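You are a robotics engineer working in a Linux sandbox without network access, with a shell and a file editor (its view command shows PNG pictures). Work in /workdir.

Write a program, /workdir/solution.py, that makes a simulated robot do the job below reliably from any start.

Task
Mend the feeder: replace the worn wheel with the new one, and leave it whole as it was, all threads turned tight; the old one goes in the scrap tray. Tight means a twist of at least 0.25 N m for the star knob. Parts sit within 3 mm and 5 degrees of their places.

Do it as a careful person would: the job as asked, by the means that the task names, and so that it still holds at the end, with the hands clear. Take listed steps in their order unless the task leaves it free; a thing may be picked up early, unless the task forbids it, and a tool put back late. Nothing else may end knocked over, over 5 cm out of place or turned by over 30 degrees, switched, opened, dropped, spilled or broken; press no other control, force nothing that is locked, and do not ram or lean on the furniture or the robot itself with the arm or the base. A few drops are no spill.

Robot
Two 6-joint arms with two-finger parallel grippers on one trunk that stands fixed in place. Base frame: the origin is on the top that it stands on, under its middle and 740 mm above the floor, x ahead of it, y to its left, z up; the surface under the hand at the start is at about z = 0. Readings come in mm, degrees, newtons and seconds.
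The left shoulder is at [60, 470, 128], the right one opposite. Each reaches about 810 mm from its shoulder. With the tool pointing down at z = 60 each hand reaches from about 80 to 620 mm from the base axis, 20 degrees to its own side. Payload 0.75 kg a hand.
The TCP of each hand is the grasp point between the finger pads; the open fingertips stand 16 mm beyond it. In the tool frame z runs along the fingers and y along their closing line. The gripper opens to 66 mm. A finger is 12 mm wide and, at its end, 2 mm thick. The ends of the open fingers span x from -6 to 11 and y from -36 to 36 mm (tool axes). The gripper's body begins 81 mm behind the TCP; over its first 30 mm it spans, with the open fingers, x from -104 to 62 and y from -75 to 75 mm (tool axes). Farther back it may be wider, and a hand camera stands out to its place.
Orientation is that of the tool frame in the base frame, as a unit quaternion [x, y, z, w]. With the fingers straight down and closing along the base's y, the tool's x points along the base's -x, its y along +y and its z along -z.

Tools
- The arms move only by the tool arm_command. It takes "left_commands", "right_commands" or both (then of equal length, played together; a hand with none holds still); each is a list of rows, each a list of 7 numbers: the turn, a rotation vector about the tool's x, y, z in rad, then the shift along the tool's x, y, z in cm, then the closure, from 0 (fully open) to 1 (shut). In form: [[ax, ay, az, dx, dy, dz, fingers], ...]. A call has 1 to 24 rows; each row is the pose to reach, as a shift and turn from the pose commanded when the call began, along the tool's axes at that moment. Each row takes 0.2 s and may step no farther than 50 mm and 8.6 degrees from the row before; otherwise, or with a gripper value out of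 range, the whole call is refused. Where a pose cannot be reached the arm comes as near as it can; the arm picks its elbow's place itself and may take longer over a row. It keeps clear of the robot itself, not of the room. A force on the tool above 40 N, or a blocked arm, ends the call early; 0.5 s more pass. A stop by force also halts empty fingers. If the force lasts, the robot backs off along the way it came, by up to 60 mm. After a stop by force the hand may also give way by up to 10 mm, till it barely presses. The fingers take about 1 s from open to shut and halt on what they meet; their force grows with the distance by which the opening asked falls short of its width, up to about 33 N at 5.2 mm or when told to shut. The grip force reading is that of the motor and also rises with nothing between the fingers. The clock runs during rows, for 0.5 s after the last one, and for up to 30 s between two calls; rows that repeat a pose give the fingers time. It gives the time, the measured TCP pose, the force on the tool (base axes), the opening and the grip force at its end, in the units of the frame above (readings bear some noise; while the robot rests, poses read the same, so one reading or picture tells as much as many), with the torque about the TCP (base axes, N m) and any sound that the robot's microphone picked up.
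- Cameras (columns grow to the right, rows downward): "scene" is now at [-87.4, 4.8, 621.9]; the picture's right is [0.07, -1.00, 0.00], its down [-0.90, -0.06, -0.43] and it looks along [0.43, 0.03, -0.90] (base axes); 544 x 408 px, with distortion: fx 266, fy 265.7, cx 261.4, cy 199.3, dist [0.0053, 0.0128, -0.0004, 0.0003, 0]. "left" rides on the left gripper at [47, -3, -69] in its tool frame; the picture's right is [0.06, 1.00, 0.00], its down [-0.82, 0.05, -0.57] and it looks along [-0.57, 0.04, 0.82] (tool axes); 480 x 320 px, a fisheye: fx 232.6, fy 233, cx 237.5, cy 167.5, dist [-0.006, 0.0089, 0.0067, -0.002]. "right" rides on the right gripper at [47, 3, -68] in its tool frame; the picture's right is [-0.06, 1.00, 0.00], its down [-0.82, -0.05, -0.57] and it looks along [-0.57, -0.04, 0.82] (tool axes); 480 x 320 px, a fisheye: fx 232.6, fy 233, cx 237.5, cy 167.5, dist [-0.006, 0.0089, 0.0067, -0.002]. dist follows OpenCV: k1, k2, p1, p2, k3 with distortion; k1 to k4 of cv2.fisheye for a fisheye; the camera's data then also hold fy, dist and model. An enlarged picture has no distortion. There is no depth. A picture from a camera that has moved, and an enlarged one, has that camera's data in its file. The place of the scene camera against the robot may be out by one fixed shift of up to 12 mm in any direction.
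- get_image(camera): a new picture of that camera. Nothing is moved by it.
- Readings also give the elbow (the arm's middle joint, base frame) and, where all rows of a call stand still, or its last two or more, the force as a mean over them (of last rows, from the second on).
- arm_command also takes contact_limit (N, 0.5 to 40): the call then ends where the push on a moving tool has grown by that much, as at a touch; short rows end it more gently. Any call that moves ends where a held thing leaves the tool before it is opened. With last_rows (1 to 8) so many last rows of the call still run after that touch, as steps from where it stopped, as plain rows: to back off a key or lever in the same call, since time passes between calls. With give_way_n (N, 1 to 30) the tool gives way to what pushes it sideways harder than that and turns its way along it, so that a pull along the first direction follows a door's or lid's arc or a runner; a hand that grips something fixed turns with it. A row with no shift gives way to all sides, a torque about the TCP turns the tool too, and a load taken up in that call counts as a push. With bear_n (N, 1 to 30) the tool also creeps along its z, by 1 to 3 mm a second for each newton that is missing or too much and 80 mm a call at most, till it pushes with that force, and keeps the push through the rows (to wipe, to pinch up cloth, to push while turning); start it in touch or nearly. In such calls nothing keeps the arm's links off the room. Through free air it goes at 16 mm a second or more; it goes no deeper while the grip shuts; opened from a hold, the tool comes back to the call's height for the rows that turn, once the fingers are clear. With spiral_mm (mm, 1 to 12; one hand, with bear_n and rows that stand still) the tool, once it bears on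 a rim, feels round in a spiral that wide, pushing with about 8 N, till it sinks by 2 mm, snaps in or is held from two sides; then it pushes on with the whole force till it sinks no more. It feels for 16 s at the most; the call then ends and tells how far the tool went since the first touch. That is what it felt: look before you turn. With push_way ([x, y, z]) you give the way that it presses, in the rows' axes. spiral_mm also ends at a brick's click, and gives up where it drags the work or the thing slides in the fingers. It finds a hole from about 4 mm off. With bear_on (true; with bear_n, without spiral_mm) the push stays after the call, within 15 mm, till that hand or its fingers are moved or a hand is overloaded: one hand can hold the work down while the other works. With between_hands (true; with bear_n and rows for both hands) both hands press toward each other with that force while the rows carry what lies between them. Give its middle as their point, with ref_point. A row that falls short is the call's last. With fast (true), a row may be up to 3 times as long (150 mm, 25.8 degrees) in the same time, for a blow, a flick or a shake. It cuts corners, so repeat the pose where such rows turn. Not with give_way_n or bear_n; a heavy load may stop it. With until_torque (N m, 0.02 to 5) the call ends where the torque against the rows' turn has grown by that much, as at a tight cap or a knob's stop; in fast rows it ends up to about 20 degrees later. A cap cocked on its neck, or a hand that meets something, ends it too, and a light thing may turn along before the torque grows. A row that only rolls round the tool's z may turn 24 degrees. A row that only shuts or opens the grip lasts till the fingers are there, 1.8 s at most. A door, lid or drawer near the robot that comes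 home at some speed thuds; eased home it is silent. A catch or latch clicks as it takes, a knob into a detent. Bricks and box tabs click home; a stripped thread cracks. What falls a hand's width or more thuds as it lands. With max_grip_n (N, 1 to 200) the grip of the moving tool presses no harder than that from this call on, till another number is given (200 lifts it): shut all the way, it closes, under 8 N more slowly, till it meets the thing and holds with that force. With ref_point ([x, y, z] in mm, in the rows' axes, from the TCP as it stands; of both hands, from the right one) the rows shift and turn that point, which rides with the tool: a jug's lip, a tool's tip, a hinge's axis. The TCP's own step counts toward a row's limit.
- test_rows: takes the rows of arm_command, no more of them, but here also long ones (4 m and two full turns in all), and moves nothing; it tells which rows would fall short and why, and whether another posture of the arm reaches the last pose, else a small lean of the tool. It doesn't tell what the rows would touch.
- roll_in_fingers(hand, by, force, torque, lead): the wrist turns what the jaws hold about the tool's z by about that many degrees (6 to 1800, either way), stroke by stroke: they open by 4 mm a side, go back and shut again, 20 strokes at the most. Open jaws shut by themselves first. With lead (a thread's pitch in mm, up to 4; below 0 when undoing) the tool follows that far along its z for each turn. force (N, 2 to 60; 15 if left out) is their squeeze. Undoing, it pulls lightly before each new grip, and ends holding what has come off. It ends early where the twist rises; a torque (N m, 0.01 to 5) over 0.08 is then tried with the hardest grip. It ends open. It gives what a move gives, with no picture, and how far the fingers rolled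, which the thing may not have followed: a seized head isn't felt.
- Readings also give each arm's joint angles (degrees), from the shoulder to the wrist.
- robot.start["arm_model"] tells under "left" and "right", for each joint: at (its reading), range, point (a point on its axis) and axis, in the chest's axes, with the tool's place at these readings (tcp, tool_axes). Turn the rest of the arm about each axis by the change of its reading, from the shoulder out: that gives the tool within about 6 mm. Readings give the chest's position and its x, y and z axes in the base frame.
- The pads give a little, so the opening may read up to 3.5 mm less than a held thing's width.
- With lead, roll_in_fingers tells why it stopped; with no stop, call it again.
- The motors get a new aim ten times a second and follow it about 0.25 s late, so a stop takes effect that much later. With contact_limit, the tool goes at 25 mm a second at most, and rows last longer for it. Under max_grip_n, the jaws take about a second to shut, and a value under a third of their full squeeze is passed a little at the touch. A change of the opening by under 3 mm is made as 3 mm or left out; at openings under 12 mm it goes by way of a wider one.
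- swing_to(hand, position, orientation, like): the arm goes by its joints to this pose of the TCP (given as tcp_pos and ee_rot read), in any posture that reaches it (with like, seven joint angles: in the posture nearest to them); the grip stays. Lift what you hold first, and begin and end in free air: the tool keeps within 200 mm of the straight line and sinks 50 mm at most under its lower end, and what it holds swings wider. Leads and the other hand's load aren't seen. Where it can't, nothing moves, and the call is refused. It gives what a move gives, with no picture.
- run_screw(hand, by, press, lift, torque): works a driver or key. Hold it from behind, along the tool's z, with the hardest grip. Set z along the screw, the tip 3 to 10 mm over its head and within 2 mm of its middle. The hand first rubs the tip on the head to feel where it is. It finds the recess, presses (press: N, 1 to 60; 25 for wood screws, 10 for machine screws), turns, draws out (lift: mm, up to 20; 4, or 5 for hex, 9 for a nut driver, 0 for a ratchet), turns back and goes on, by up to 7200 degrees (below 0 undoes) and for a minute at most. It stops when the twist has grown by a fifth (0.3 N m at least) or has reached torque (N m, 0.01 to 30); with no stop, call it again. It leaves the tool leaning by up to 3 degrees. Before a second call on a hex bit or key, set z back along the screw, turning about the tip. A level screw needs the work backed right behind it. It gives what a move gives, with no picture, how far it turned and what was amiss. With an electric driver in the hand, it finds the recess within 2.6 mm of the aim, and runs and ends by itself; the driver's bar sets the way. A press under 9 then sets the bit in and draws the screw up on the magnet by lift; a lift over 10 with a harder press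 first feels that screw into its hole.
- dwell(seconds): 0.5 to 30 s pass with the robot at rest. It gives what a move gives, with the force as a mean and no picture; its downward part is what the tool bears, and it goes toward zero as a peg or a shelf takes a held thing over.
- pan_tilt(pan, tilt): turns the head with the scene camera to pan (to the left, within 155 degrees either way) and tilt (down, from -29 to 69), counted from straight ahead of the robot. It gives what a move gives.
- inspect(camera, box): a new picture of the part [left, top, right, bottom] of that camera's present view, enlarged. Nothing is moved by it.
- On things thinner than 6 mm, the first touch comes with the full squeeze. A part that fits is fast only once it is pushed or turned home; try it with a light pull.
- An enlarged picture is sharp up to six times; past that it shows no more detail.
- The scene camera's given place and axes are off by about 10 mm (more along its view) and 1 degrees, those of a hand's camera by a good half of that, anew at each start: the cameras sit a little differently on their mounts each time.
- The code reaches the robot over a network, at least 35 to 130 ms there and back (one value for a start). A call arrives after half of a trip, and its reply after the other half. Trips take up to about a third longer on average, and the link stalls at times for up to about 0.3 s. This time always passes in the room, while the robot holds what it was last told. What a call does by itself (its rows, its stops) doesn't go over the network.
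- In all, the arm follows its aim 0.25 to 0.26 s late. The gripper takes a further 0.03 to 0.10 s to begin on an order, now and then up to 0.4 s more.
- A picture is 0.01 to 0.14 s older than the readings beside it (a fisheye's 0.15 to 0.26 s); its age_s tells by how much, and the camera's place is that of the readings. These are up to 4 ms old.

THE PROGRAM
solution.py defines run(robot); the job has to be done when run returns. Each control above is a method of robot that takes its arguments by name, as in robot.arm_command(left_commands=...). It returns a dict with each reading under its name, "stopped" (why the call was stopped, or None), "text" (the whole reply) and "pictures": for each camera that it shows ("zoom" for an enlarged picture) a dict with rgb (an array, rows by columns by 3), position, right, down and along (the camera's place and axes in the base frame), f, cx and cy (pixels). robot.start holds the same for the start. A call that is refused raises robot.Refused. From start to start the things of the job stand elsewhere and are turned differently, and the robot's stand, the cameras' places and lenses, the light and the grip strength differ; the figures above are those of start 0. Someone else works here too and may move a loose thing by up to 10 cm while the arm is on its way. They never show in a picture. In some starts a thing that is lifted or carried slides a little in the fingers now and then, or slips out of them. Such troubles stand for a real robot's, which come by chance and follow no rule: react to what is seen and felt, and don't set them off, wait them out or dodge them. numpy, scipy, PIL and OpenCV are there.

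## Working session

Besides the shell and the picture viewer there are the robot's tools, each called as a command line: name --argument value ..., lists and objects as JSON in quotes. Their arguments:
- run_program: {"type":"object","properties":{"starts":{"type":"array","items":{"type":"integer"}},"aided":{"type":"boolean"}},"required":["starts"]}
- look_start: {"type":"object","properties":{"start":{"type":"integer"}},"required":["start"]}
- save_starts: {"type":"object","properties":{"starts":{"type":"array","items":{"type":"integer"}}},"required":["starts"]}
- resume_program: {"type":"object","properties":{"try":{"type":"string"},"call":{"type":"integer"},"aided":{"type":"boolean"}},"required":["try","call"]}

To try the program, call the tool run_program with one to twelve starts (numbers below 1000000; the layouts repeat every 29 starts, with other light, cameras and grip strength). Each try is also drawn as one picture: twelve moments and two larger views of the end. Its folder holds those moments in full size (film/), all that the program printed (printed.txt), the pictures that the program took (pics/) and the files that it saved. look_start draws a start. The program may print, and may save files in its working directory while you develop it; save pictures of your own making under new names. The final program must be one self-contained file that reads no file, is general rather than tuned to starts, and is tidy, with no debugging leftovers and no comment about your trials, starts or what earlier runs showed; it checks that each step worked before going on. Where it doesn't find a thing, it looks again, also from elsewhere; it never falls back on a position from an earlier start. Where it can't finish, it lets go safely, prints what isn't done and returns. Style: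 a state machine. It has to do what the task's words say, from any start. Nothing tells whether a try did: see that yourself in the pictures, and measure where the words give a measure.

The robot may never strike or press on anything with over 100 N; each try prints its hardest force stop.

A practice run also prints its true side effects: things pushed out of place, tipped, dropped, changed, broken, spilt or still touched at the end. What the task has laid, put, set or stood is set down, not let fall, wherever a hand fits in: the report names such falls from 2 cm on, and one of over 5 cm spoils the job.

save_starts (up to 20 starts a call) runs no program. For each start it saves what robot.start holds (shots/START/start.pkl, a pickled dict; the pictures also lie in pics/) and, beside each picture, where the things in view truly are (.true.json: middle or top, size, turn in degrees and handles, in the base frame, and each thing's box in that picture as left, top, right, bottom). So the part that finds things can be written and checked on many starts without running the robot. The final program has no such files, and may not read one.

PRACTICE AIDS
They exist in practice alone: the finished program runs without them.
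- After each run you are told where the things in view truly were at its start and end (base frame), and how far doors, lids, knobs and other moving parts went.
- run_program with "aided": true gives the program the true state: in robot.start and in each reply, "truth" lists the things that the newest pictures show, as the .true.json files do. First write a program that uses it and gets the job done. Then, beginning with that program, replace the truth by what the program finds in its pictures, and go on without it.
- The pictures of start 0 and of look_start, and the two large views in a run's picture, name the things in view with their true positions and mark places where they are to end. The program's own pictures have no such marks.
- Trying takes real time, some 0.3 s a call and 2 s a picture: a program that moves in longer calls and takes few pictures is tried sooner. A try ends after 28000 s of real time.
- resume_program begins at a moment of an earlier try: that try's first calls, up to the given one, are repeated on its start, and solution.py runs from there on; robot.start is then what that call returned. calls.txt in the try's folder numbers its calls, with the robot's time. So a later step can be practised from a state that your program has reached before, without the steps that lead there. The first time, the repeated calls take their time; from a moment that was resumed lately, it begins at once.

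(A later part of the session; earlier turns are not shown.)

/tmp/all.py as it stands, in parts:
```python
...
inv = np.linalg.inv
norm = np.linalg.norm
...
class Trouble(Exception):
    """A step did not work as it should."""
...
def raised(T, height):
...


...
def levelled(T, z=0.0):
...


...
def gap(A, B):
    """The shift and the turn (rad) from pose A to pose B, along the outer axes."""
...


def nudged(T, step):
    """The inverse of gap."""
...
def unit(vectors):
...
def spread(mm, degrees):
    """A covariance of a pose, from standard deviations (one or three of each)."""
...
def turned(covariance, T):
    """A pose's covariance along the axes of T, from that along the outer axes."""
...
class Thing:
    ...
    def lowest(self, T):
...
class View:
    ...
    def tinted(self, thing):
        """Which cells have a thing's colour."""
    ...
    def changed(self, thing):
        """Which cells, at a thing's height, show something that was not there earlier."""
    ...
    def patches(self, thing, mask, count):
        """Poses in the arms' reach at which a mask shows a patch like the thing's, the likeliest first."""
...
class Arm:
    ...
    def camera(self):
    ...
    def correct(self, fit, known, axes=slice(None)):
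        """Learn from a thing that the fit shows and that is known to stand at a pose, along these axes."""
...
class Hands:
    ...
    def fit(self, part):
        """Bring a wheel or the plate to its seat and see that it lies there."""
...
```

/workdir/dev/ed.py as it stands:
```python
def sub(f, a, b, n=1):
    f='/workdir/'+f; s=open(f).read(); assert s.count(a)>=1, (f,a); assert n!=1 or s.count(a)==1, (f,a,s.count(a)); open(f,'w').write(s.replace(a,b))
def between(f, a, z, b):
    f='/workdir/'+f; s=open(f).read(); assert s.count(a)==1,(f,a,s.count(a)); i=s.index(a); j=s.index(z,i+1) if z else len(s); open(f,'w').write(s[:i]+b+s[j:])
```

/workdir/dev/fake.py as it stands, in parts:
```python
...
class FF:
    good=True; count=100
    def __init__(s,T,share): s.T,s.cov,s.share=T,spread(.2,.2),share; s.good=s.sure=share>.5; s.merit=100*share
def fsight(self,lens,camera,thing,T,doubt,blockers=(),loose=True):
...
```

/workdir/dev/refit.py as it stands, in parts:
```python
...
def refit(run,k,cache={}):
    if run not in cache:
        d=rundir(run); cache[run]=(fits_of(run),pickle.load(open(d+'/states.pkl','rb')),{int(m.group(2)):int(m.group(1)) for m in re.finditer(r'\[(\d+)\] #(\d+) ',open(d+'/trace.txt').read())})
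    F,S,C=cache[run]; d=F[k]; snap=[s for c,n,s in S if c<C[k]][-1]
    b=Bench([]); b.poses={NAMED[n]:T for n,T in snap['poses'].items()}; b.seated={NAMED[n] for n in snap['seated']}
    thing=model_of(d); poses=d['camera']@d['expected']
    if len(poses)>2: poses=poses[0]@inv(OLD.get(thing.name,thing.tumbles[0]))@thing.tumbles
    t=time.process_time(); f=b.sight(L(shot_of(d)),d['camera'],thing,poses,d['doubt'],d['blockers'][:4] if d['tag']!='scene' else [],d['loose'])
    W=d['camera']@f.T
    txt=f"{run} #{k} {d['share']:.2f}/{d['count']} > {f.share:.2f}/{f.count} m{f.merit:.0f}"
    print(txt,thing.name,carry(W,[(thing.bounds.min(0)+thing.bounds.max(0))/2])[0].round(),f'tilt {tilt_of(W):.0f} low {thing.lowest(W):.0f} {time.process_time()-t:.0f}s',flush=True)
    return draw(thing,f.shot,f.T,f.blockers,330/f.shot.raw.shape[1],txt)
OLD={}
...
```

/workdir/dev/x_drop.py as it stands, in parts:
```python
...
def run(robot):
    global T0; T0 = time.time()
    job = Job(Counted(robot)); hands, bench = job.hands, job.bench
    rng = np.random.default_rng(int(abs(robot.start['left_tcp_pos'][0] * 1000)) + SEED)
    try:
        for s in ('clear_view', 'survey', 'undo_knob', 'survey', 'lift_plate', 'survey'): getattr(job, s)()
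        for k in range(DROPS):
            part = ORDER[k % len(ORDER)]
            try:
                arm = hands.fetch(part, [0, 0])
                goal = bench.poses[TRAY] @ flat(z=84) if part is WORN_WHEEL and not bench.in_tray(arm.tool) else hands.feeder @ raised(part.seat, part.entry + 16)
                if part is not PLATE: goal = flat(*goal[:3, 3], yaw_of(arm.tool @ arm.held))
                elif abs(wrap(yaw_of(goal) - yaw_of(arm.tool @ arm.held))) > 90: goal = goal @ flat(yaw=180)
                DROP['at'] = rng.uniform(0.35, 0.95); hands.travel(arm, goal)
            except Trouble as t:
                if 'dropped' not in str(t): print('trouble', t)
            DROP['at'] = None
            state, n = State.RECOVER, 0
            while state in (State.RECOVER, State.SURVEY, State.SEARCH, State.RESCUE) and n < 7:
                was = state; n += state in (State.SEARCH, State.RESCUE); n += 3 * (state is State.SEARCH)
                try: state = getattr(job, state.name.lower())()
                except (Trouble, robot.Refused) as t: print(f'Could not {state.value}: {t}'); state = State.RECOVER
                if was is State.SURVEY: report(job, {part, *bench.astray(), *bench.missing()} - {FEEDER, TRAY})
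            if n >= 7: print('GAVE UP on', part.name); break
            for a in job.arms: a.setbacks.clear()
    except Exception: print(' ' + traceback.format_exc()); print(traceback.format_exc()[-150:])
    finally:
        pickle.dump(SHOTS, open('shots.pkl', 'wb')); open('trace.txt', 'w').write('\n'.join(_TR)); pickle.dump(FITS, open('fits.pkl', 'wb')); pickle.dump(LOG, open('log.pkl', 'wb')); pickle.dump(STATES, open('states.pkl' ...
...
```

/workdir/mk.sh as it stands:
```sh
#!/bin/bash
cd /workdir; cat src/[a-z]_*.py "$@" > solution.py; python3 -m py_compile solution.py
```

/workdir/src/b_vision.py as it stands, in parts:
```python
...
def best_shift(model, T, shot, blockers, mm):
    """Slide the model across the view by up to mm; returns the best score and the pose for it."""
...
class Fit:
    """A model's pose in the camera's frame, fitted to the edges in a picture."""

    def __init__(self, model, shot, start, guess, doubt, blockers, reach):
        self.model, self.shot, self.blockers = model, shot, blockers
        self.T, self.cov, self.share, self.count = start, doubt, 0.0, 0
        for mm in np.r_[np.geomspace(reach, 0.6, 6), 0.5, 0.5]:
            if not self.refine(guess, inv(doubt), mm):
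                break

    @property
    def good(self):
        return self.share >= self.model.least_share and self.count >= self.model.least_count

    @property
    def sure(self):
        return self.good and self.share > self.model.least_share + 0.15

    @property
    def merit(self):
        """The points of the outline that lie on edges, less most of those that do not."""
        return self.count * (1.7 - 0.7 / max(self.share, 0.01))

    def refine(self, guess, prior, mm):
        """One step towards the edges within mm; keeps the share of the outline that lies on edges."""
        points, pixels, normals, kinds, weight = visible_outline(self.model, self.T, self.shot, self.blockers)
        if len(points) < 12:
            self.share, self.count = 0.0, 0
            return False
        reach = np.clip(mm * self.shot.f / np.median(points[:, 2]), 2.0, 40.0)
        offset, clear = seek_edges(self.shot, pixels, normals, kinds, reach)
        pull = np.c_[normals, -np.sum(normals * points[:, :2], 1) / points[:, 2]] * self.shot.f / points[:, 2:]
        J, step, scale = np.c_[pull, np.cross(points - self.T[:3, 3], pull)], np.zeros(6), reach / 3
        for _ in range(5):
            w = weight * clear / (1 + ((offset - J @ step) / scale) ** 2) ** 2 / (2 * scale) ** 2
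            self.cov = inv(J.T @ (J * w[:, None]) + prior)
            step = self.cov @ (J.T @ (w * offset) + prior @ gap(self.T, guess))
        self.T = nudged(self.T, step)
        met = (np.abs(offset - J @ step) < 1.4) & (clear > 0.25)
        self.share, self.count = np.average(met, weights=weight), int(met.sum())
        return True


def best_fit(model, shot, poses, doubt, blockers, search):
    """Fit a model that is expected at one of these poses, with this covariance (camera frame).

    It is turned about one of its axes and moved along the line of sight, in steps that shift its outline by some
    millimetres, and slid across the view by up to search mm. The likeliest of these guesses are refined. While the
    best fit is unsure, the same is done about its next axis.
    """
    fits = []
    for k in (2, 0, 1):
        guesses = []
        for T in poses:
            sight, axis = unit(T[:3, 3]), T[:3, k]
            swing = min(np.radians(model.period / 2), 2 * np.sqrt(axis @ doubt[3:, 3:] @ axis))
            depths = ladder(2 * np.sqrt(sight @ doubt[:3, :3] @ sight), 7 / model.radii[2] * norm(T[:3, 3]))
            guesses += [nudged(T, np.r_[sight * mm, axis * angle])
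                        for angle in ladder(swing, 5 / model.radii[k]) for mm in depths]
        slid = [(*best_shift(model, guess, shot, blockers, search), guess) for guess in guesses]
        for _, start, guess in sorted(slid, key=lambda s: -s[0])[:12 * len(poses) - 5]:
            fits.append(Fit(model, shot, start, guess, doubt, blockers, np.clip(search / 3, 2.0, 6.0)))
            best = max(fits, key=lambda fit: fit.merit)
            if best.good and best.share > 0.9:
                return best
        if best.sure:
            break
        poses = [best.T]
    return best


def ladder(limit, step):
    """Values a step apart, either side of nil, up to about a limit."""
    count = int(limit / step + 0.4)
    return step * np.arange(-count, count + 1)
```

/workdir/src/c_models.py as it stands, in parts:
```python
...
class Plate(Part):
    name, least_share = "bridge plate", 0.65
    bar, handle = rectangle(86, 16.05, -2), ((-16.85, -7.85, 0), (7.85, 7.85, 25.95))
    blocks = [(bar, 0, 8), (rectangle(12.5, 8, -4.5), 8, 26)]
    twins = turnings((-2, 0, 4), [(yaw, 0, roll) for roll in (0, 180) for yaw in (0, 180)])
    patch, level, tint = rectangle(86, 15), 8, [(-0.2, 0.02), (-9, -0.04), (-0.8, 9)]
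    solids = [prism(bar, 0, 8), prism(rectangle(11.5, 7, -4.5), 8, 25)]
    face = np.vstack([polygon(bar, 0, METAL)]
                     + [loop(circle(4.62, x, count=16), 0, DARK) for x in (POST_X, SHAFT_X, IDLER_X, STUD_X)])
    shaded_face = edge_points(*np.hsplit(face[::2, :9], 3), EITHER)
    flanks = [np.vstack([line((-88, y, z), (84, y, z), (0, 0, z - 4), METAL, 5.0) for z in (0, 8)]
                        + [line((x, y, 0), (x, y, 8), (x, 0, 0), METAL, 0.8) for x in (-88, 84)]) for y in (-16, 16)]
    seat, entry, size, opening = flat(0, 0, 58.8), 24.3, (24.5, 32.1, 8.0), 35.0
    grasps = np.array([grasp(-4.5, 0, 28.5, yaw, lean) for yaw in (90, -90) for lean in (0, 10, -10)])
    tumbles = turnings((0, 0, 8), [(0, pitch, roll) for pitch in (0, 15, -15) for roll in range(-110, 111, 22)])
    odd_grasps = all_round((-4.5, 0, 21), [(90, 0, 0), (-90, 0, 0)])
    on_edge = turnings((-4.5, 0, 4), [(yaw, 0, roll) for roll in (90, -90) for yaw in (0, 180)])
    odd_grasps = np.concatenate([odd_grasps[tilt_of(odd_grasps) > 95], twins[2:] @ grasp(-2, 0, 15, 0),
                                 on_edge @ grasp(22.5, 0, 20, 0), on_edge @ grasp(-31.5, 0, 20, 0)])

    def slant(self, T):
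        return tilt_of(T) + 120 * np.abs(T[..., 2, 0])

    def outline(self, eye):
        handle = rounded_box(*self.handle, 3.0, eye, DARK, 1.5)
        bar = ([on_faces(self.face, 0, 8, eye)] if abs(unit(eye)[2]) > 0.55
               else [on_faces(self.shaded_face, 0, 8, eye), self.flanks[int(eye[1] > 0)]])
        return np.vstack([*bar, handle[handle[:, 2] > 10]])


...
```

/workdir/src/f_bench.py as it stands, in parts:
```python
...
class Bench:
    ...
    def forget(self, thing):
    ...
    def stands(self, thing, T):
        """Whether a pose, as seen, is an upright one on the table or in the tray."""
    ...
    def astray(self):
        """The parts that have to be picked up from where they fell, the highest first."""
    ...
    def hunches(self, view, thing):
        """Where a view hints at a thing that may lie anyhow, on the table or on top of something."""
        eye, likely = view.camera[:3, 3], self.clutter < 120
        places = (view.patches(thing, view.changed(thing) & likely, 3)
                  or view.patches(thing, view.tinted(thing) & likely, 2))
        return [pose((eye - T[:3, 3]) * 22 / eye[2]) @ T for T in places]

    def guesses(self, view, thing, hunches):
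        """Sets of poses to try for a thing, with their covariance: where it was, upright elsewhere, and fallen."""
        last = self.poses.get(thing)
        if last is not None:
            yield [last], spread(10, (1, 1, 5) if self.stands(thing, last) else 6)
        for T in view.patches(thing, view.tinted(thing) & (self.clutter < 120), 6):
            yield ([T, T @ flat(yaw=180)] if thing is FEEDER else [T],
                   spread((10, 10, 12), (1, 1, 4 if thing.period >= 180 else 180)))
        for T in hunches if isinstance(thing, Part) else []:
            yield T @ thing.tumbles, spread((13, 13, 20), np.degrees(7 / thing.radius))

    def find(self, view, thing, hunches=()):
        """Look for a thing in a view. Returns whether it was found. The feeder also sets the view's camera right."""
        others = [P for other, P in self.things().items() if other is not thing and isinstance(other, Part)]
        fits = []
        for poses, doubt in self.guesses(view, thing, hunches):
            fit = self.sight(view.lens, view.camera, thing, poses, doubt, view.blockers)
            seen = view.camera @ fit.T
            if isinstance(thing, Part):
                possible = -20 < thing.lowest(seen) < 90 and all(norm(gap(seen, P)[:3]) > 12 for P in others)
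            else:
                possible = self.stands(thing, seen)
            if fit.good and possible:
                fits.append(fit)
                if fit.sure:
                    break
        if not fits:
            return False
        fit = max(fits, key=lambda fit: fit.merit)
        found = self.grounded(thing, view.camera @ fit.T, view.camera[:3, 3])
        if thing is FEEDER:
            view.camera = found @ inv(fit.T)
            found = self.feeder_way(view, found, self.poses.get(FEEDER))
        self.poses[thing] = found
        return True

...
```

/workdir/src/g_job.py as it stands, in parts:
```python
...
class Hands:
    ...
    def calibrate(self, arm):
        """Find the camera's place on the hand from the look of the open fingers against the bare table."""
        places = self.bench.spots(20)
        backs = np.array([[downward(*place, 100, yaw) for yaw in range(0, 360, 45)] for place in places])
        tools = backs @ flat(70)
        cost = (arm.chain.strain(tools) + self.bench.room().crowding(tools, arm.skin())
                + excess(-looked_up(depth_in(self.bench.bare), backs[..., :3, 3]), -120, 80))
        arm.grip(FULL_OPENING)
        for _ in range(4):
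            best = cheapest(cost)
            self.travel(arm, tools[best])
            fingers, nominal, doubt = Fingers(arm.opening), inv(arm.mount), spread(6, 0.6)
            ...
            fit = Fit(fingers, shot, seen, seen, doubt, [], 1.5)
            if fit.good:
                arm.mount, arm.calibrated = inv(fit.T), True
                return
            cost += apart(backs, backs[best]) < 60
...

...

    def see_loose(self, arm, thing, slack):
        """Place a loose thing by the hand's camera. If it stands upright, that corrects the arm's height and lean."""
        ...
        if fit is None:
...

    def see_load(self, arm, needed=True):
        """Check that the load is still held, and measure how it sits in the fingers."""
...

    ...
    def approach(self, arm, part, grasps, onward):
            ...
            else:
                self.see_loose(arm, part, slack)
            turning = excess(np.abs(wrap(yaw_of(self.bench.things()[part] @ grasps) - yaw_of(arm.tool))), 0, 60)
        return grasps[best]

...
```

View /tmp/a1.png

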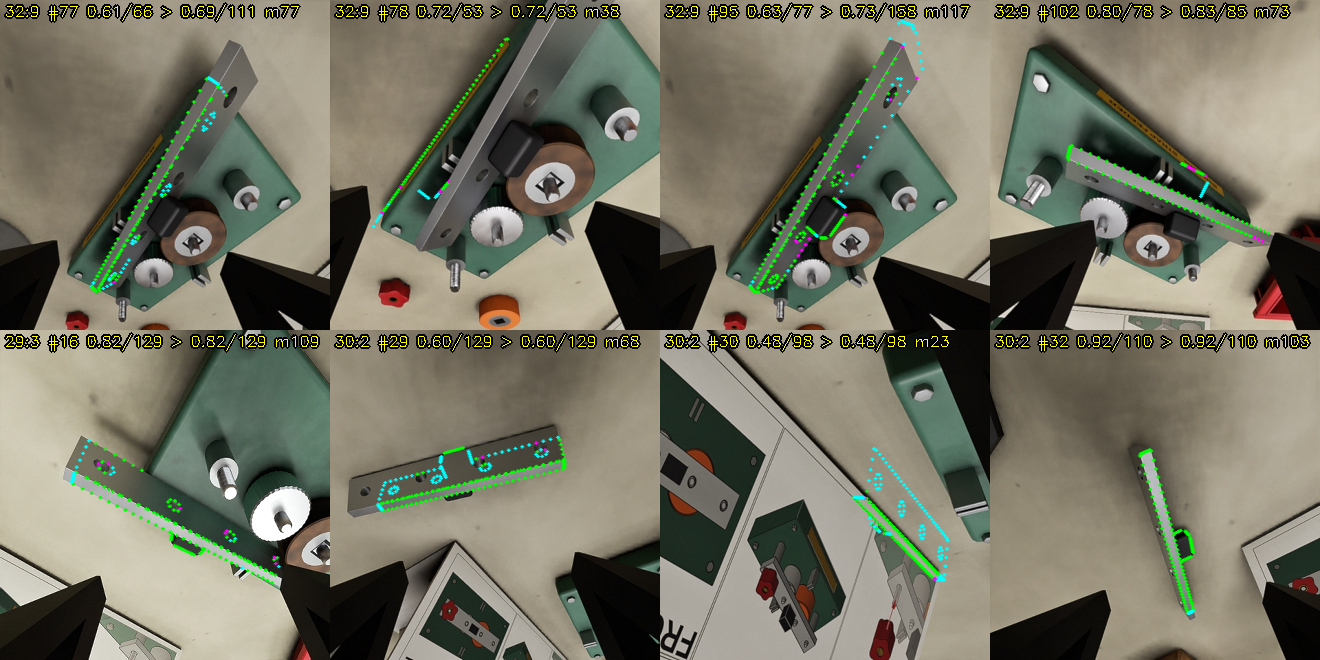

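```bash
cd /workdir && cp src/b_vision.py /tmp/b_keep.py && cp src/f_bench.py /tmp/f_keep.py && python3 - <<'E'
exec(open('dev/ed.py').read())
between('src/b_vision.py','def best_fit(','def ladder','''def best_fit(model, shot, poses, doubt, blockers, search):
    """Fit a model that is expected at one of these poses, with this covariance (camera frame).

    It is turned about its z and moved along the line of sight, in steps that shift its outline by some millimetres,
    and slid across the view by up to search mm. The likeliest of these guesses are refined. While the best fit is
    unsure, further guesses are drawn at random round it.
    """
    guesses, fits = [], []
    for T in poses:
        sight, axis = unit(T[:3, 3]), T[:3, 2]
        swing = min(np.radians(model.period / 2), 2 * np.sqrt(axis @ doubt[3:, 3:] @ axis)) * (len(poses) < 3)
        depths = ladder(2 * np.sqrt(sight @ doubt[:3, :3] @ sight), 7 / model.radii[2] * norm(T[:3, 3]))
        guesses += [nudged(T, np.r_[sight * mm, axis * angle])
                    for angle in ladder(swing, 5 / model.radii[2]) for mm in depths]
    slid = [(*best_shift(model, guess, shot, blockers, search), guess) for guess in guesses]
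    reach = np.clip(search / 3, 2.0, 6.0)
    for _, start, guess in sorted(slid, key=lambda s: -s[0])[:5 + 2 * len(poses)]:
        fits.append(Fit(model, shot, start, guess, doubt, blockers, reach))
        if fits[-1].good and fits[-1].share > 0.9:
            break
    random = np.random.default_rng(0)
    for _ in range(12 * len(poses)):
        fits.sort(key=lambda fit: -fit.merit)
        if fits[0].sure:
            break
        T = fits[min(random.geometric(0.3), len(fits)) - 1].T
        turn = np.minimum(np.sqrt(turned(doubt, T).diagonal()[3:]), 9 / np.array(model.radii))
        depth = np.sqrt(unit(T[:3, 3]) @ doubt[:3, :3] @ unit(T[:3, 3]))
        guess = nudged(T, np.r_[unit(T[:3, 3]) * random.normal(0, depth), T[:3, :3] @ random.normal(0, turn)])
        start = best_shift(model, guess, shot, blockers, search / 2)[1]
        fits.append(Fit(model, shot, start, guess, doubt, blockers, reach))
    return max(fits, key=lambda fit: fit.merit)


''')
sub('src/f_bench.py','spread((13, 13, 20), np.degrees(7 / thing.radius))','spread((13, 13, 20), 20)')
sub('src/c_models.py','''[(0, pitch, roll) for pitch in (0, 15, -15) for roll in range(-110, 111, 22)])''','''[(yaw, pitch, roll) for yaw in (0, 186, 174) for pitch in (0, 15, -15)
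                                   for roll in range(-110, 111, 22)])''')
sub('dev/refit.py',"poses=poses[0]@inv(OLD.get(thing.name,thing.tumbles[0]))@thing.tumbles","poses=poses[0]@inv(thing.tumbles[0])@thing.tumbles; d['doubt']=spread((13,13,20),20)")
E
(OMP_NUM_THREADS=1 python3 dev/refit.py 32:9 77 78 95 102 29:3 16 30:2 29 30 32 > /tmp/o1; cp /tmp/a.png /tmp/a1.png) & OMP_NUM_THREADS=1 python3 dev/refit.py 32:8 138 161 153 32:7 89 182 190 191 198 32:11 155 32:10 87 107 31:2 7 28:0 14 > /tmp/o2; wait; cat /tmp/o1 /tmp/o2
```

```text
32:9 #77 0.61/66 > 0.93/199 m189 bridge plate [162.  84.  58.] tilt 40 low 29 14s
32:9 #78 0.72/53 > 0.83/144 m124 bridge plate [162.  87.  59.] tilt 41 low 30 11s
32:9 #95 0.63/77 > 0.93/198 m188 bridge plate [162.  84.  58.] tilt 40 low 29 12s
32:9 #102 0.80/78 > 0.92/179 m168 bridge plate [161.  85.  57.] tilt 40 low 27 13s
29:3 #16 0.82/129 > 0.94/153 m146 bridge plate [ 242. -106.   44.] tilt 101 low 28 9s
30:2 #29 0.60/129 > 0.59/128 m66 bridge plate [ 325. -365.  -13.] tilt 80 low -37 68s
30:2 #30 0.48/98 > 0.57/71 m34 bridge plate [ 359. -109.  120.] tilt 38 low 58 32s
30:2 #32 0.92/110 > 0.99/119 m118 bridge plate [ 328. -367.   13.] tilt 115 low -1 12s
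32:8 #138 0.69/97 > 0.92/81 m76 worn wheel [341. 118.  26.] tilt 90 low -0 22s
32:8 #161 0.66/49 > 0.64/95 m58 worn wheel [339. 120.  26.] tilt 90 low -0 22s
32:8 #153 0.66/49 > 0.71/53 m38 worn wheel [310. 146.  28.] tilt 71 low -1 19s
32:7 #89 0.98/204 > 0.98/204 m201 bridge plate [ 168. -175.   21.] tilt 49 low -0 11s
32:7 #182 0.59/88 > 0.64/84 m51 worn wheel [109.  38.  27.] tilt 92 low 0 22s
32:7 #190 0.67/112 > 0.68/113 m75 worn wheel [115.  16.  26.] tilt 89 low -1 25s
32:7 #191 0.64/97 > 0.66/106 m67 worn wheel [117.  14.  24.] tilt 93 low -3 24s
32:7 #198 0.73/60 > 0.73/59 m44 worn wheel [109.  37.  28.] tilt 91 low 2 22s
32:11 #155 0.74/64 > 0.75/71 m55 star knob [ 317. -171.    8.] tilt 88 low -11 3s
32:10 #87 0.84/109 > 0.83/108 m93 star knob [232. -80.  40.] tilt 0 low 30 2s
32:10 #107 0.89/145 > 0.94/145 m139 new wheel [254. -88.  56.] tilt 90 low 29 4s
31:2 #7 1.00/84 > 1.00/84 m84 new wheel [  57. -331.   25.] tilt 92 low -2 3s
28:0 #14 0.97/206 > 0.97/206 m202 bridge plate [ 195. -148.   12.] tilt 114 low -2 12s
```

```bash
cd /workdir && sed -i 's/for _ in range(12 \* len(poses)):/for _ in range(20 + 6 * len(poses)):/' src/b_vision.py && (OMP_NUM_THREADS=1 timeout 550 python3 dev/basin.py 9 1.0 2>&1 | grep "x\b\|bad\|!" | tail -15)
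```

```text
023_start37 7 right 0.93 3 0.93 0.93 0.93 0.93 0.50x 0.93 0.93 0.93 0.93 1.3s
023_start38 6 right 0.95 3 0.95 0.95 0.95 0.95 0.95 0.08x 0.95 0.95 0.95 1.7s
023_start38 49 left 0.96 2 0.96 0.96 0.96 0.28x 0.96 0.15x 0.96 0.96 0.13x 1.8s
023_start40 6 right 0.97 3 0.97 0.78! 0.97 0.97 0.97 0.97 0.97 0.97 0.97 2.1s
023_start41 6 right 0.97 3 0.97 0.43x 0.97 0.97 0.97 0.97 0.97 0.97 0.97 1.2s
023_start40 49 left 0.93 2 0.93 0.93 0.93 0.15x 0.93 0.92 0.93 0.93 0.39x 2.6s
023_start42 7 right 0.95 3 0.95 0.94 0.94 0.94 0.13x 0.94 0.94 0.94 0.94 1.2s
023_start42 62 left 0.87 1 0.87 0.87 0.26x 0.87 0.42x 0.87 0.87 0.87 0.86 2.1s
023_start44 6 right 0.96 3 0.96 0.26x 0.96 0.96 0.96 0.95 0.96 0.96 0.96 1.6s
023_start46 6 right 0.97 3 0.97 0.53x 0.97 0.97 0.97 0.27x 0.97 0.97 0.97 1.7s
/024_start0 6 right 0.95 3 0.95 0.39x 0.95 0.95 0.95 0.36x 0.95 0.95 0.95 1.5s
/024_start4 6 right 0.98 3 0.98 0.98 0.98 0.98 0.98 0.36x 0.98 0.97 0.98 1.8s
/024_start4 53 left 0.66 2 0.57x 0.95! 0.95! 0.95! 0.62x 0.95! 0.35x 0.95! 0.17x 2.2s
bad 0.07526881720430112 false good 0.021505376344086023
```

```bash
cd /workdir && sed -i 's|blockers, search / 2)\[1\]|blockers, search)[1]|' src/b_vision.py && (OMP_NUM_THREADS=1 timeout 550 python3 dev/basin.py 9 1.0 2>&1 | grep "bad\|!" | tail -15) & cd /workdir; sleep 1; OMP_NUM_THREADS=1 python3 dev/refit.py 32:9 77 78 95 102 29:3 16 30:2 29 32 32:8 161 32:7 89 182 ; wait
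```

```text
32:9 #77 0.61/66 > 0.93/199 m189 bridge plate [162.  84.  58.] tilt 40 low 29 17s
32:9 #78 0.72/53 > 0.83/143 m122 bridge plate [162.  87.  59.] tilt 41 low 30 13s
32:9 #95 0.63/77 > 0.93/198 m188 bridge plate [162.  84.  58.] tilt 40 low 29 14s
32:9 #102 0.80/78 > 0.92/179 m168 bridge plate [161.  85.  57.] tilt 40 low 27 13s
29:3 #16 0.82/129 > 0.94/153 m146 bridge plate [ 242. -106.   44.] tilt 101 low 28 9s
30:2 #29 0.60/129 > 0.61/129 m72 bridge plate [ 332. -369.   18.] tilt 126 low 4 50s
30:2 #32 0.92/110 > 0.99/119 m118 bridge plate [ 328. -367.   13.] tilt 115 low -1 11s
32:8 #161 0.66/49 > 0.66/99 m63 worn wheel [339. 120.  26.] tilt 90 low -0 16s
32:7 #89 0.98/204 > 0.98/204 m201 bridge plate [ 168. -175.   21.] tilt 49 low -0 12s
32:7 #182 0.59/88 > 0.64/86 m52 worn wheel [109.  38.  27.] tilt 93 low 0 17s
/024_start4 53 left 0.66 2 0.95! 0.63x 0.95! 0.95! 0.62x 0.57x 0.50x 0.95! 0.44x 2.0s
bad 0.053763440860215006 false good 0.014336917562724014
```

```bash
cd /workdir && python3 - <<'E'
exec(open('dev/ed.py').read())
sub('src/b_vision.py','range(20 + 6 * len(poses))','range(30 + 5 * len(poses))')
sub('src/b_vision.py','''    def refine(self, guess''','''    @property
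    def likely(self):
        """The test for a part that may lie anyhow: in shadow, half hidden, or edge on."""
        return self.merit > 42

    def refine(self, guess''')
sub('src/f_bench.py','''        places = (view.patches(thing, view.changed(thing) & likely, 3)
                  or view.patches(thing, view.tinted(thing) & likely, 2))
''','''        changed, tinted = view.changed(thing) & likely, view.tinted(thing) & likely
        places = view.patches(thing, changed * (0.7 + 0.5 * tinted), 3) or view.patches(thing, tinted, 2)
''')
sub('src/f_bench.py','''            if isinstance(thing, Part):
                possible = -20 < thing.lowest(seen) < 90 and all(norm(gap(seen, P)[:3]) > 12 for P in others)
            else:
                possible = self.stands(thing, seen)
            if fit.good and possible:
''','''            if isinstance(thing, Part):
                true = fit.likely and -20 < thing.lowest(seen) < 90 and all(norm(gap(seen, P)[:3]) > 12 for P in others)
            else:
                true = fit.good and self.stands(thing, seen)
            if true:
''')
sub('src/g_job.py','''            if fit.good:
                return fit
        return None''','''            if fit.good or (fit.likely and thing in self.bench.astray()):
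                return fit
        return None''')
between('src/g_job.py','    def see_loose(','    def see_load(','''    def see_loose(self, arm, thing, slack, needed=True):
        """Place a loose thing by the hand's camera. Its resting on the table corrects the arm's height and lean."""
        bench, T = self.bench, self.bench.poses[thing]
        slacks = [spread((mm, mm, 1), (1, 1, turn)) if bench.stands(thing, T) else spread(mm, turn)
                  for mm, turn in (slack, (14, 30))]
        fit = self.sight(arm, thing, T, slacks)
        if fit:
            seen = arm.camera @ fit.T
            floor, upright = bench.floor(thing, seen), bench.stands(thing, seen)
            if upright:
                arm.correct(fit, levelled(seen, floor), [2, 3, 4])
            elif thing.lowest(seen) < floor + 10:
                arm.correct(fit, raised(seen, floor - thing.lowest(seen)), [2])
            bench.poses[thing] = levelled(arm.camera @ fit.T, floor) if upright else arm.camera @ fit.T
        elif needed:
            bench.forget(thing)
            raise Trouble(f"the {thing.name} is not where it was")

''')
sub('src/g_job.py','''                self.see_loose(arm, part, slack)
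''','''                self.see_loose(arm, part, slack, needed=distance > 50 or part not in self.bench.astray())
''')
s=open('dev/fake.py').read().replace("s.good=s.sure=","s.good=s.sure=s.likely="); open('dev/fake.py','w').write(s)
E
python3 dev/fake.py 1 | tail -2; awk 'length>120' src/*.py; sed -i 's/^def run(robot):\n    global T0; T0 = time.time()\n    D/&/' dev/x_res.py; python3 dev/mkres.py 32:6 337 2>&1 | tail -3
```

```text
calls 515 real 7s cpu 7s
RESULT 1 rows 1742 mast 59 qmin [  -3.  -34.   40.  -11.   38. -122.] qmax [ 87.  47. 134.  12. 107.  55.]
4 310 348_scene.png
150020
```

```bash
cd /workdir && ls shots | tr '\n' ' '; grep -h "== .*recover" runs/032_start{6,7,8,9,10}/trace.txt | tr '\n' ' ' | sed 's/recover  t=[0-9]*s//g; s/==//g'
```

```text
0 1 10 11 12 13 14 15 16 17 18 19 2 20 21 22 23 24 25 26 27 28 3 4 5 6 7 8 9  [304]   [337]   [303]   [324]   [418]   [450]   [492]   [525]   [611]   [644]   [676]   [733]   [321]   [358]   [397]   [448]   [830]   [301]   [332]   [321]   [352]   [444]   [466]  
```

```bash
cd /workdir && sed -i 's/n += 3 \* (state is State.SEARCH)/n += (state is State.SEARCH)/' dev/x_drop.py && ./mk.sh dev/hooks.py dev/x_drop.py && cp -r src old/src_033
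```

```text
(no output)
```

run_program --starts '[6,7,8,9,10,12]' --aided true

```text
start 6: the program ran to its end; ended at 932 s after 805 calls; force stops 0; side effects: none; picture: runs/033_start6/film.png
truly, at the start (base frame, mm): strap feeder middle [157.0, -19.0, 42.0], turned -106.0 degrees; new wheel middle [376.0, -182.0, 12.0], turned -146.0 degrees; bridge plate middle [157.0, -17.0, 73.0], turned -106.0 degrees; star knob middle [138.0, -84.0, 77.0], turned -106.0 degrees; worn wheel middle [164.0, 8.0, 46.0], turned -106.0 degrees; scrap tray top [215.0, 290.0, 4.0], turned -88.0 degrees; leaflet middle [533.0, 92.0, 133.0], turned -84.0 degrees; scrap tray middle [215.0, 290.0, 20.0], turned -88.0 degrees
truly, at the end (base frame, mm): strap feeder middle [157.0, -19.0, 42.0], turned -106.0 degrees; new wheel middle [290.0, -190.0, 12.0], turned -106.0 degrees; bridge plate middle [59.0, 222.0, 13.0], turned -79.0 degrees; star knob middle [108.0, -143.0, 10.0], turned 65.0 degrees; worn wheel middle [349.0, 94.0, 12.0], turned 170.0 degrees; scrap tray top [214.0, 292.0, 4.0], turned -87.0 degrees; scrap tray middle [214.0, 292.0, 20.0], turned -87.0 degrees; supplies carton middle [590.0, -475.0, 65.0], turned -86.0 degrees; tape roll middle [600.0, 555.0, 24.0], turned 0.0 degrees

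start 7: the program ran to its end; ended at 949 s after 798 calls; force stops 0; side effects: none; picture: runs/033_start7/film.png
truly, at the start (base frame, mm): strap feeder middle [263.0, -103.0, 42.0], turned -107.0 degrees; new wheel middle [123.0, -124.0, 12.0], turned 118.0 degrees; bridge plate middle [264.0, -101.0, 73.0], turned -107.0 degrees; star knob middle [244.0, -168.0, 77.0], turned -107.0 degrees; worn wheel middle [271.0, -76.0, 46.0], turned -107.0 degrees; scrap tray top [136.0, 130.0, 4.0], turned -92.0 degrees; leaflet middle [478.0, -50.0, 133.0], turned -94.0 degrees; scrap tray middle [136.0, 130.0, 20.0], turned -92.0 degrees; supplies carton middle [540.0, -575.0, 65.0], turned -86.0 degrees
truly, at the end (base frame, mm): strap feeder middle [263.0, -103.0, 42.0], turned -107.0 degrees; new wheel middle [180.0, -108.0, 27.0], turned 103.0 degrees; bridge plate middle [302.0, -381.0, 13.0], turned 59.0 degrees; star knob middle [95.0, -265.0, 10.0], turned 83.0 degrees; worn wheel middle [160.0, 16.0, 12.0], turned -106.0 degrees; scrap tray top [136.0, 130.0, 4.0], turned -92.0 degrees; supplies carton middle [540.0, -575.0, 65.0], turned -86.0 degrees; tape roll middle [550.0, 455.0, 24.0], turned 0.0 degrees; scrap tray middle [136.0, 130.0, 20.0], turned -92.0 degrees
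trouble the star knob is not where it was
Could not pick up a fallen part: the bridge plate does not lie within the hand's reach
trouble the new wheel is not where it was

start 8: the program ran to its end; ended at 1186 s after 999 calls; force stops 0; side effects: none; picture: runs/033_start8/film.png
truly, at the start (base frame, mm): strap feeder middle [329.0, -7.0, 42.0], turned -114.0 degrees; new wheel middle [314.0, -200.0, 12.0], turned 25.0 degrees; bridge plate middle [330.0, -5.0, 73.0], turned -114.0 degrees; star knob middle [302.0, -70.0, 77.0], turned -114.0 degrees; worn wheel middle [341.0, 18.0, 46.0], turned -114.0 degrees; scrap tray top [351.0, 217.0, 4.0], turned -97.0 degrees; scrap tray middle [351.0, 217.0, 20.0], turned -97.0 degrees; leaflet middle [557.0, 66.0, 133.0], turned -87.0 degrees
truly, at the end (base frame, mm): strap feeder middle [329.0, -7.0, 42.0], turned -114.0 degrees; new wheel middle [144.0, 138.0, 12.0], turned -80.0 degrees; bridge plate middle [237.0, 61.0, 13.0], turned 80.0 degrees; star knob middle [164.0, -276.0, 10.0], turned 169.0 degrees; worn wheel middle [194.0, 249.0, 12.0], turned -54.0 degrees; scrap tray top [351.0, 219.0, 4.0], turned -96.0 degrees; scrap tray middle [351.0, 219.0, 20.0], turned -96.0 degrees; supplies carton middle [590.0, -525.0, 65.0], turned -86.0 degrees; tape roll middle [600.0, 505.0, 24.0], turned 0.0 degrees
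Could not pick up a fallen part: the fingers missed the new wheel
Could not pick up a fallen part: the fingers met something beside the new wheel

start 9: the program ran to its end; ended at 873 s after 783 calls; force stops 0; side effects: none; picture: runs/033_start9/film.png
truly, at the start (base frame, mm): strap feeder middle [193.0, 51.0, 42.0], turned -122.0 degrees; new wheel middle [225.0, -154.0, 12.0], turned -57.0 degrees; bridge plate middle [194.0, 53.0, 73.0], turned -122.0 degrees; star knob middle [158.0, -7.0, 77.0], turned -122.0 degrees; worn wheel middle [208.0, 75.0, 46.0], turned -122.0 degrees; scrap tray top [273.0, 308.0, 4.0], turned -89.0 degrees; leaflet middle [491.0, -34.0, 133.0], turned -93.0 degrees; scrap tray middle [273.0, 308.0, 20.0], turned -89.0 degrees
truly, at the end (base frame, mm): strap feeder middle [193.0, 51.0, 42.0], turned -122.0 degrees; new wheel middle [254.0, -45.0, 12.0], turned -113.0 degrees; bridge plate middle [92.0, -208.0, 13.0], turned -18.0 degrees; star knob middle [48.0, -44.0, 10.0], turned -139.0 degrees; worn wheel middle [295.0, 306.0, 16.0], turned -108.0 degrees; scrap tray top [273.0, 308.0, 4.0], turned -89.0 degrees; scrap tray middle [273.0, 308.0, 20.0], turned -89.0 degrees; supplies carton middle [590.0, -475.0, 65.0], turned -86.0 degrees; tape roll middle [600.0, 555.0, 24.0], turned 0.0 degrees
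trouble there is no way to grip the star knob as it lies

start 10: the program ran to its end; ended at 1030 s after 885 calls; force stops 0; side effects: none; picture: runs/033_start10/film.png
truly, at the start (base frame, mm): strap feeder middle [183.0, -31.0, 42.0], turned -40.0 degrees; new wheel middle [283.0, -201.0, 12.0], turned 3.0 degrees; bridge plate middle [181.0, -29.0, 73.0], turned -40.0 degrees; star knob middle [235.0, -75.0, 77.0], turned -40.0 degrees; worn wheel middle [162.0, -12.0, 46.0], turned -40.0 degrees; scrap tray top [260.0, 235.0, 4.0], turned -86.0 degrees; leaflet middle [505.0, -128.0, 133.0], turned -101.0 degrees; scrap tray middle [260.0, 235.0, 20.0], turned -86.0 degrees
truly, at the end (base frame, mm): strap feeder middle [183.0, -31.0, 42.0], turned -40.0 degrees; new wheel middle [128.0, 102.0, 12.0], turned 46.0 degrees; bridge plate middle [189.0, -142.0, 13.0], turned -37.0 degrees; star knob middle [129.0, -223.0, 10.0], turned 140.0 degrees; worn wheel middle [86.0, 227.0, 12.0], turned -66.0 degrees; scrap tray top [260.0, 236.0, 4.0], turned -86.0 degrees; scrap tray middle [260.0, 236.0, 20.0], turned -86.0 degrees; supplies carton middle [590.0, -525.0, 65.0], turned -86.0 degrees; tape roll middle [600.0, 505.0, 24.0], turned 0.0 degrees

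start 12: the program ran to its end; ended at 1083 s after 909 calls; force stops 0; side effects: none; picture: runs/033_start12/film.png
truly, at the start (base frame, mm): strap feeder middle [141.0, -49.0, 42.0], turned -91.0 degrees; new wheel middle [279.0, -1.0, 12.0], turned -61.0 degrees; bridge plate middle [141.0, -47.0, 73.0], turned -91.0 degrees; star knob middle [139.0, -117.0, 77.0], turned -91.0 degrees; worn wheel middle [141.0, -21.0, 46.0], turned -91.0 degrees; scrap tray top [222.0, 254.0, 4.0], turned -69.0 degrees; leaflet middle [449.0, -53.0, 133.0], turned -95.0 degrees; scrap tray middle [222.0, 254.0, 20.0], turned -69.0 degrees
truly, at the end (base frame, mm): 
trouble the star knob is not where it was
```

```bash
cd /workdir; for s in 6 7 8 9 10 12; do echo "##### $s"; cut -c1-130 runs/033_start$s/trace.txt | grep  "TRUE\|Could\|STOPPED\|DROP\|GAVE\|trouble" | sed 's/bridge plate/plate/; s/star knob/knob/; s/\.0//g; s/next SCRAP_WHEEL/ok/; s/  */ /g' | grep -v "^DROP"; done
```

```text
##### 6
 TRUE [332] plate ([92, 132, 13], 0) SEEN [104. 143. 13.] 0 ok
 TRUE [362] knob ([134, -150, 10], 0) SEEN [ 144. -139. 10.] 0 ok
 TRUE [397] new wheel ([281, -95, 12], 0) SEEN [292. -86. 12.] 0 ok
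 TRUE [441] worn wheel ([147, 107, 27], 48) SEEN None None next SEARCH
 TRUE [501] worn wheel ([333, 125, 12], 0) SEEN [346. 134. 12.] 0 ok
 TRUE [534] plate ([140, 61, 50], 13) SEEN [152. 72. 50.] 13 next RESCUE
 TRUE [586] plate ([59, 222, 13], 0) SEEN [ 73. 234. 13.] 0 ok
 TRUE [619] knob ([108, -143, 10], 0) SEEN [ 119. -132. 10.] 0 ok
 TRUE [655] new wheel ([240, -74, 26], 90) SEEN None None next SEARCH
 TRUE [709] new wheel ([290, -190, 12], 0) SEEN [ 300. -181. 12.] 0 ok
 TRUE [743] worn wheel ([285, 187, 28], 57) SEEN None None next SEARCH
 TRUE [805] worn wheel ([349, 94, 12], 0) SEEN [361. 103. 12.] 0 ok
##### 7
 TRUE [332] plate ([282, -234, 38], 17) SEEN [ 293. -240. 41.] 5 next RESCUE
 TRUE [380] plate ([335, -395, 13], 0) SEEN [ 351. -405. 13.] 0 ok
trouble the knob is not where it was
 TRUE [397] knob ([163, -230, 10], 0) SEEN [ 176. -243. 10.] 0 ok
 TRUE [431] new wheel ([180, -108, 27], 48) SEEN [ 189. -123. 12.] 0 ok
 TRUE [477] worn wheel ([160, 13, 12], 0) SEEN [169. 1. 12.] 0 ok
 TRUE [518] plate ([238, -238, 34], 14) SEEN [ 260. -250. 23.] 7 next RESCUE
Could not pick up a fallen part: the plate does not lie within the hand's reach
 TRUE [538] plate ([238, -238, 34], 14) SEEN [ 251. -249. 34.] 14 next RESCUE
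 TRUE [593] plate ([302, -381, 13], 0) SEEN [ 318. -392. 13.] 0 ok
 TRUE [628] knob ([247, -227, 10], 180) SEEN [ 259. -237. 11.] 177 next RESCUE
 TRUE [686] knob ([187, -302, 18], 90) SEEN None None next SEARCH
 TRUE [740] knob ([95, -265, 10], 0) SEEN [ 109. -279. 10.] 0 ok
trouble the new wheel is not where it was
 TRUE [759] new wheel ([180, -108, 27], 48) SEEN [ 188. -123. 12.] 0 ok
 [779] STOPPED stopped in row 4 (left hand): the held thing left the tool; the commanded pose is now the measured one
 TRUE [798] worn wheel ([160, 16, 12], 0) SEEN [169. 3. 12.] 0 ok
##### 8
 TRUE [344] plate ([219, -49, 13], 114) SEEN None None next SEARCH
 TRUE [408] plate ([151, 129, 13], 0) SEEN [145. 130. 13.] 0 ok
 TRUE [445] knob ([254, -113, 10], 0) SEEN [ 247. -112. 10.] 0 ok
 TRUE [484] new wheel ([335, -81, 55], 36) SEEN None None next SEARCH
 TRUE [537] new wheel ([322, -217, 12], 0) SEEN [ 314. -217. 12.] 0 ok
 TRUE [580] worn wheel ([360, 220, 16], 180) SEEN [354. 220. 16.] 0 next FIT_WHEEL
 TRUE [613] plate ([237, 61, 13], 0) SEEN [230. 61. 13.] 0 next FIT_WHEEL
 TRUE [644] knob None SEEN [ 158. -122. 10.] 179 next RESCUE
 TRUE [693] knob ([97, -189, 18], 90) SEEN None None next SEARCH
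 TRUE [748] knob ([164, -276, 10], 0) SEEN [ 156. -275. 10.] 0 next FIT_WHEEL
 TRUE [784] new wheel ([345, -13, 65], 53) SEEN None None next SEARCH
Could not pick up a fallen part: the fingers missed the new wheel
 TRUE [823] new wheel ([348, -12, 67], 57) SEEN [342. -12. 66.] 55 next RESCUE
Could not pick up a fallen part: the fingers met something beside the new wheel
 TRUE [847] new wheel ([346, -13, 65], 45) SEEN [340. -13. 64.] 43 next RESCUE
 TRUE [899] new wheel ([144, 138, 12], 0) SEEN [137. 138. 12.] 0 next FIT_WHEEL
 TRUE [937] worn wheel ([399, 91, 26], 90) SEEN None None next SEARCH
 TRUE [999] worn wheel ([194, 249, 12], 0) SEEN [189. 249. 12.] 0 ok
##### 9
 TRUE [333] plate ([166, 97, 61], 13) SEEN [149. 86. 61.] 13 next RESCUE
 TRUE [379] plate ([87, 211, 13], 0) SEEN [ 72. 201. 13.] 0 ok
 TRUE [411] knob ([48, -44, 10], 0) SEEN [ 29. -52. 10.] 0 ok
 TRUE [444] new wheel ([214, 0, 52], 26) SEEN [196. -12. 51.] 26 next RESCUE
 TRUE [505] new wheel ([267, -125, 12], 0) SEEN [ 247. -138. 12.] 0 ok
 TRUE [551] worn wheel ([252, 232, 52], 0) SEEN [238. 220. 51.] 0 next RESCUE
 TRUE [601] worn wheel ([451, 296, 12], 0) SEEN [437. 280. 12.] 0 ok
 TRUE [639] plate ([118, 123, 13], 114) SEEN None None next SEARCH
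 TRUE [705] plate ([92, -208, 13], 0) SEEN [ 70. -217. 13.] 0 ok
trouble there is no way to grip the knob as it lies
 TRUE [718] knob ([48, -44, 10], 0) SEEN [ 28. -52. 10.] 0 ok
 TRUE [750] new wheel ([254, -45, 12], 0) SEEN [235. -57. 12.] 0 ok
 TRUE [783] worn wheel ([295, 306, 16], 0) SEEN [282. 292. 16.] 0 next FIT_WHEEL
##### 10
 TRUE [332] plate ([241, -248, 13], 0) SEEN [ 256. -231. 13.] 0 ok
 TRUE [368] knob ([130, -155, 18], 90) SEEN None None next SEARCH
 TRUE [424] knob ([66, -243, 10], 0) SEEN [ 82. -227. 10.] 0 ok
 TRUE [458] new wheel ([241, -105, 56], 90) SEEN None None next SEARCH
 TRUE [519] new wheel None SEEN [115. 170. 12.] 0 ok
 TRUE [563] worn wheel None SEEN [331. 104. 12.] 0 ok
 TRUE [595] plate None SEEN [ 204. -126. 13.] 0 ok
 TRUE [632] knob None SEEN None None next SEARCH
 TRUE [693] knob None SEEN None None next SEARCH
 TRUE [753] knob None SEEN [ 145. -208. 10.] 0 ok
 TRUE [786] new wheel ([128, 102, 12], 180) SEEN [142. 118. 12.] 0 ok
 TRUE [819] worn wheel ([301, 120, 26], 90) SEEN None None next SEARCH
 TRUE [885] worn wheel ([86, 227, 12], 180) SEEN [ 99. 243. 12.] 0 ok
##### 12
 TRUE [326] plate ([170, -100, 59], 42) SEEN None None next SEARCH
 TRUE [386] plate ([268, -330, 13], 0) SEEN [ 261. -332. 13.] 0 ok
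 TRUE [417] knob None SEEN [ 81. -201. 10.] 179 next RESCUE
 TRUE [467] knob ([176, -226, 18], 90) SEEN None None next SEARCH
 TRUE [525] knob ([75, -244, 10], 0) SEEN [ 68. -248. 10.] 0 ok
 TRUE [558] new wheel ([222, -12, 27], 46) SEEN None None next SEARCH
 TRUE [615] new wheel ([157, -308, 12], 0) SEEN [ 150. -311. 12.] 0 ok
 TRUE [662] worn wheel None SEEN [257. 105. 12.] 0 ok
 TRUE [699] plate None SEEN None None next SEARCH
 TRUE [765] plate None SEEN [ 264. -218. 13.] 0 ok
trouble the knob is not where it was
 TRUE [785] knob None SEEN [ 121. -236. 10.] 0 ok
 TRUE [818] new wheel None SEEN None None next SEARCH
 TRUE [857] worn wheel None SEEN [231. 177. 51.] 0 next RESCUE
 TRUE [909] worn wheel None SEEN [ 72. 139. 12.] 0 ok
```

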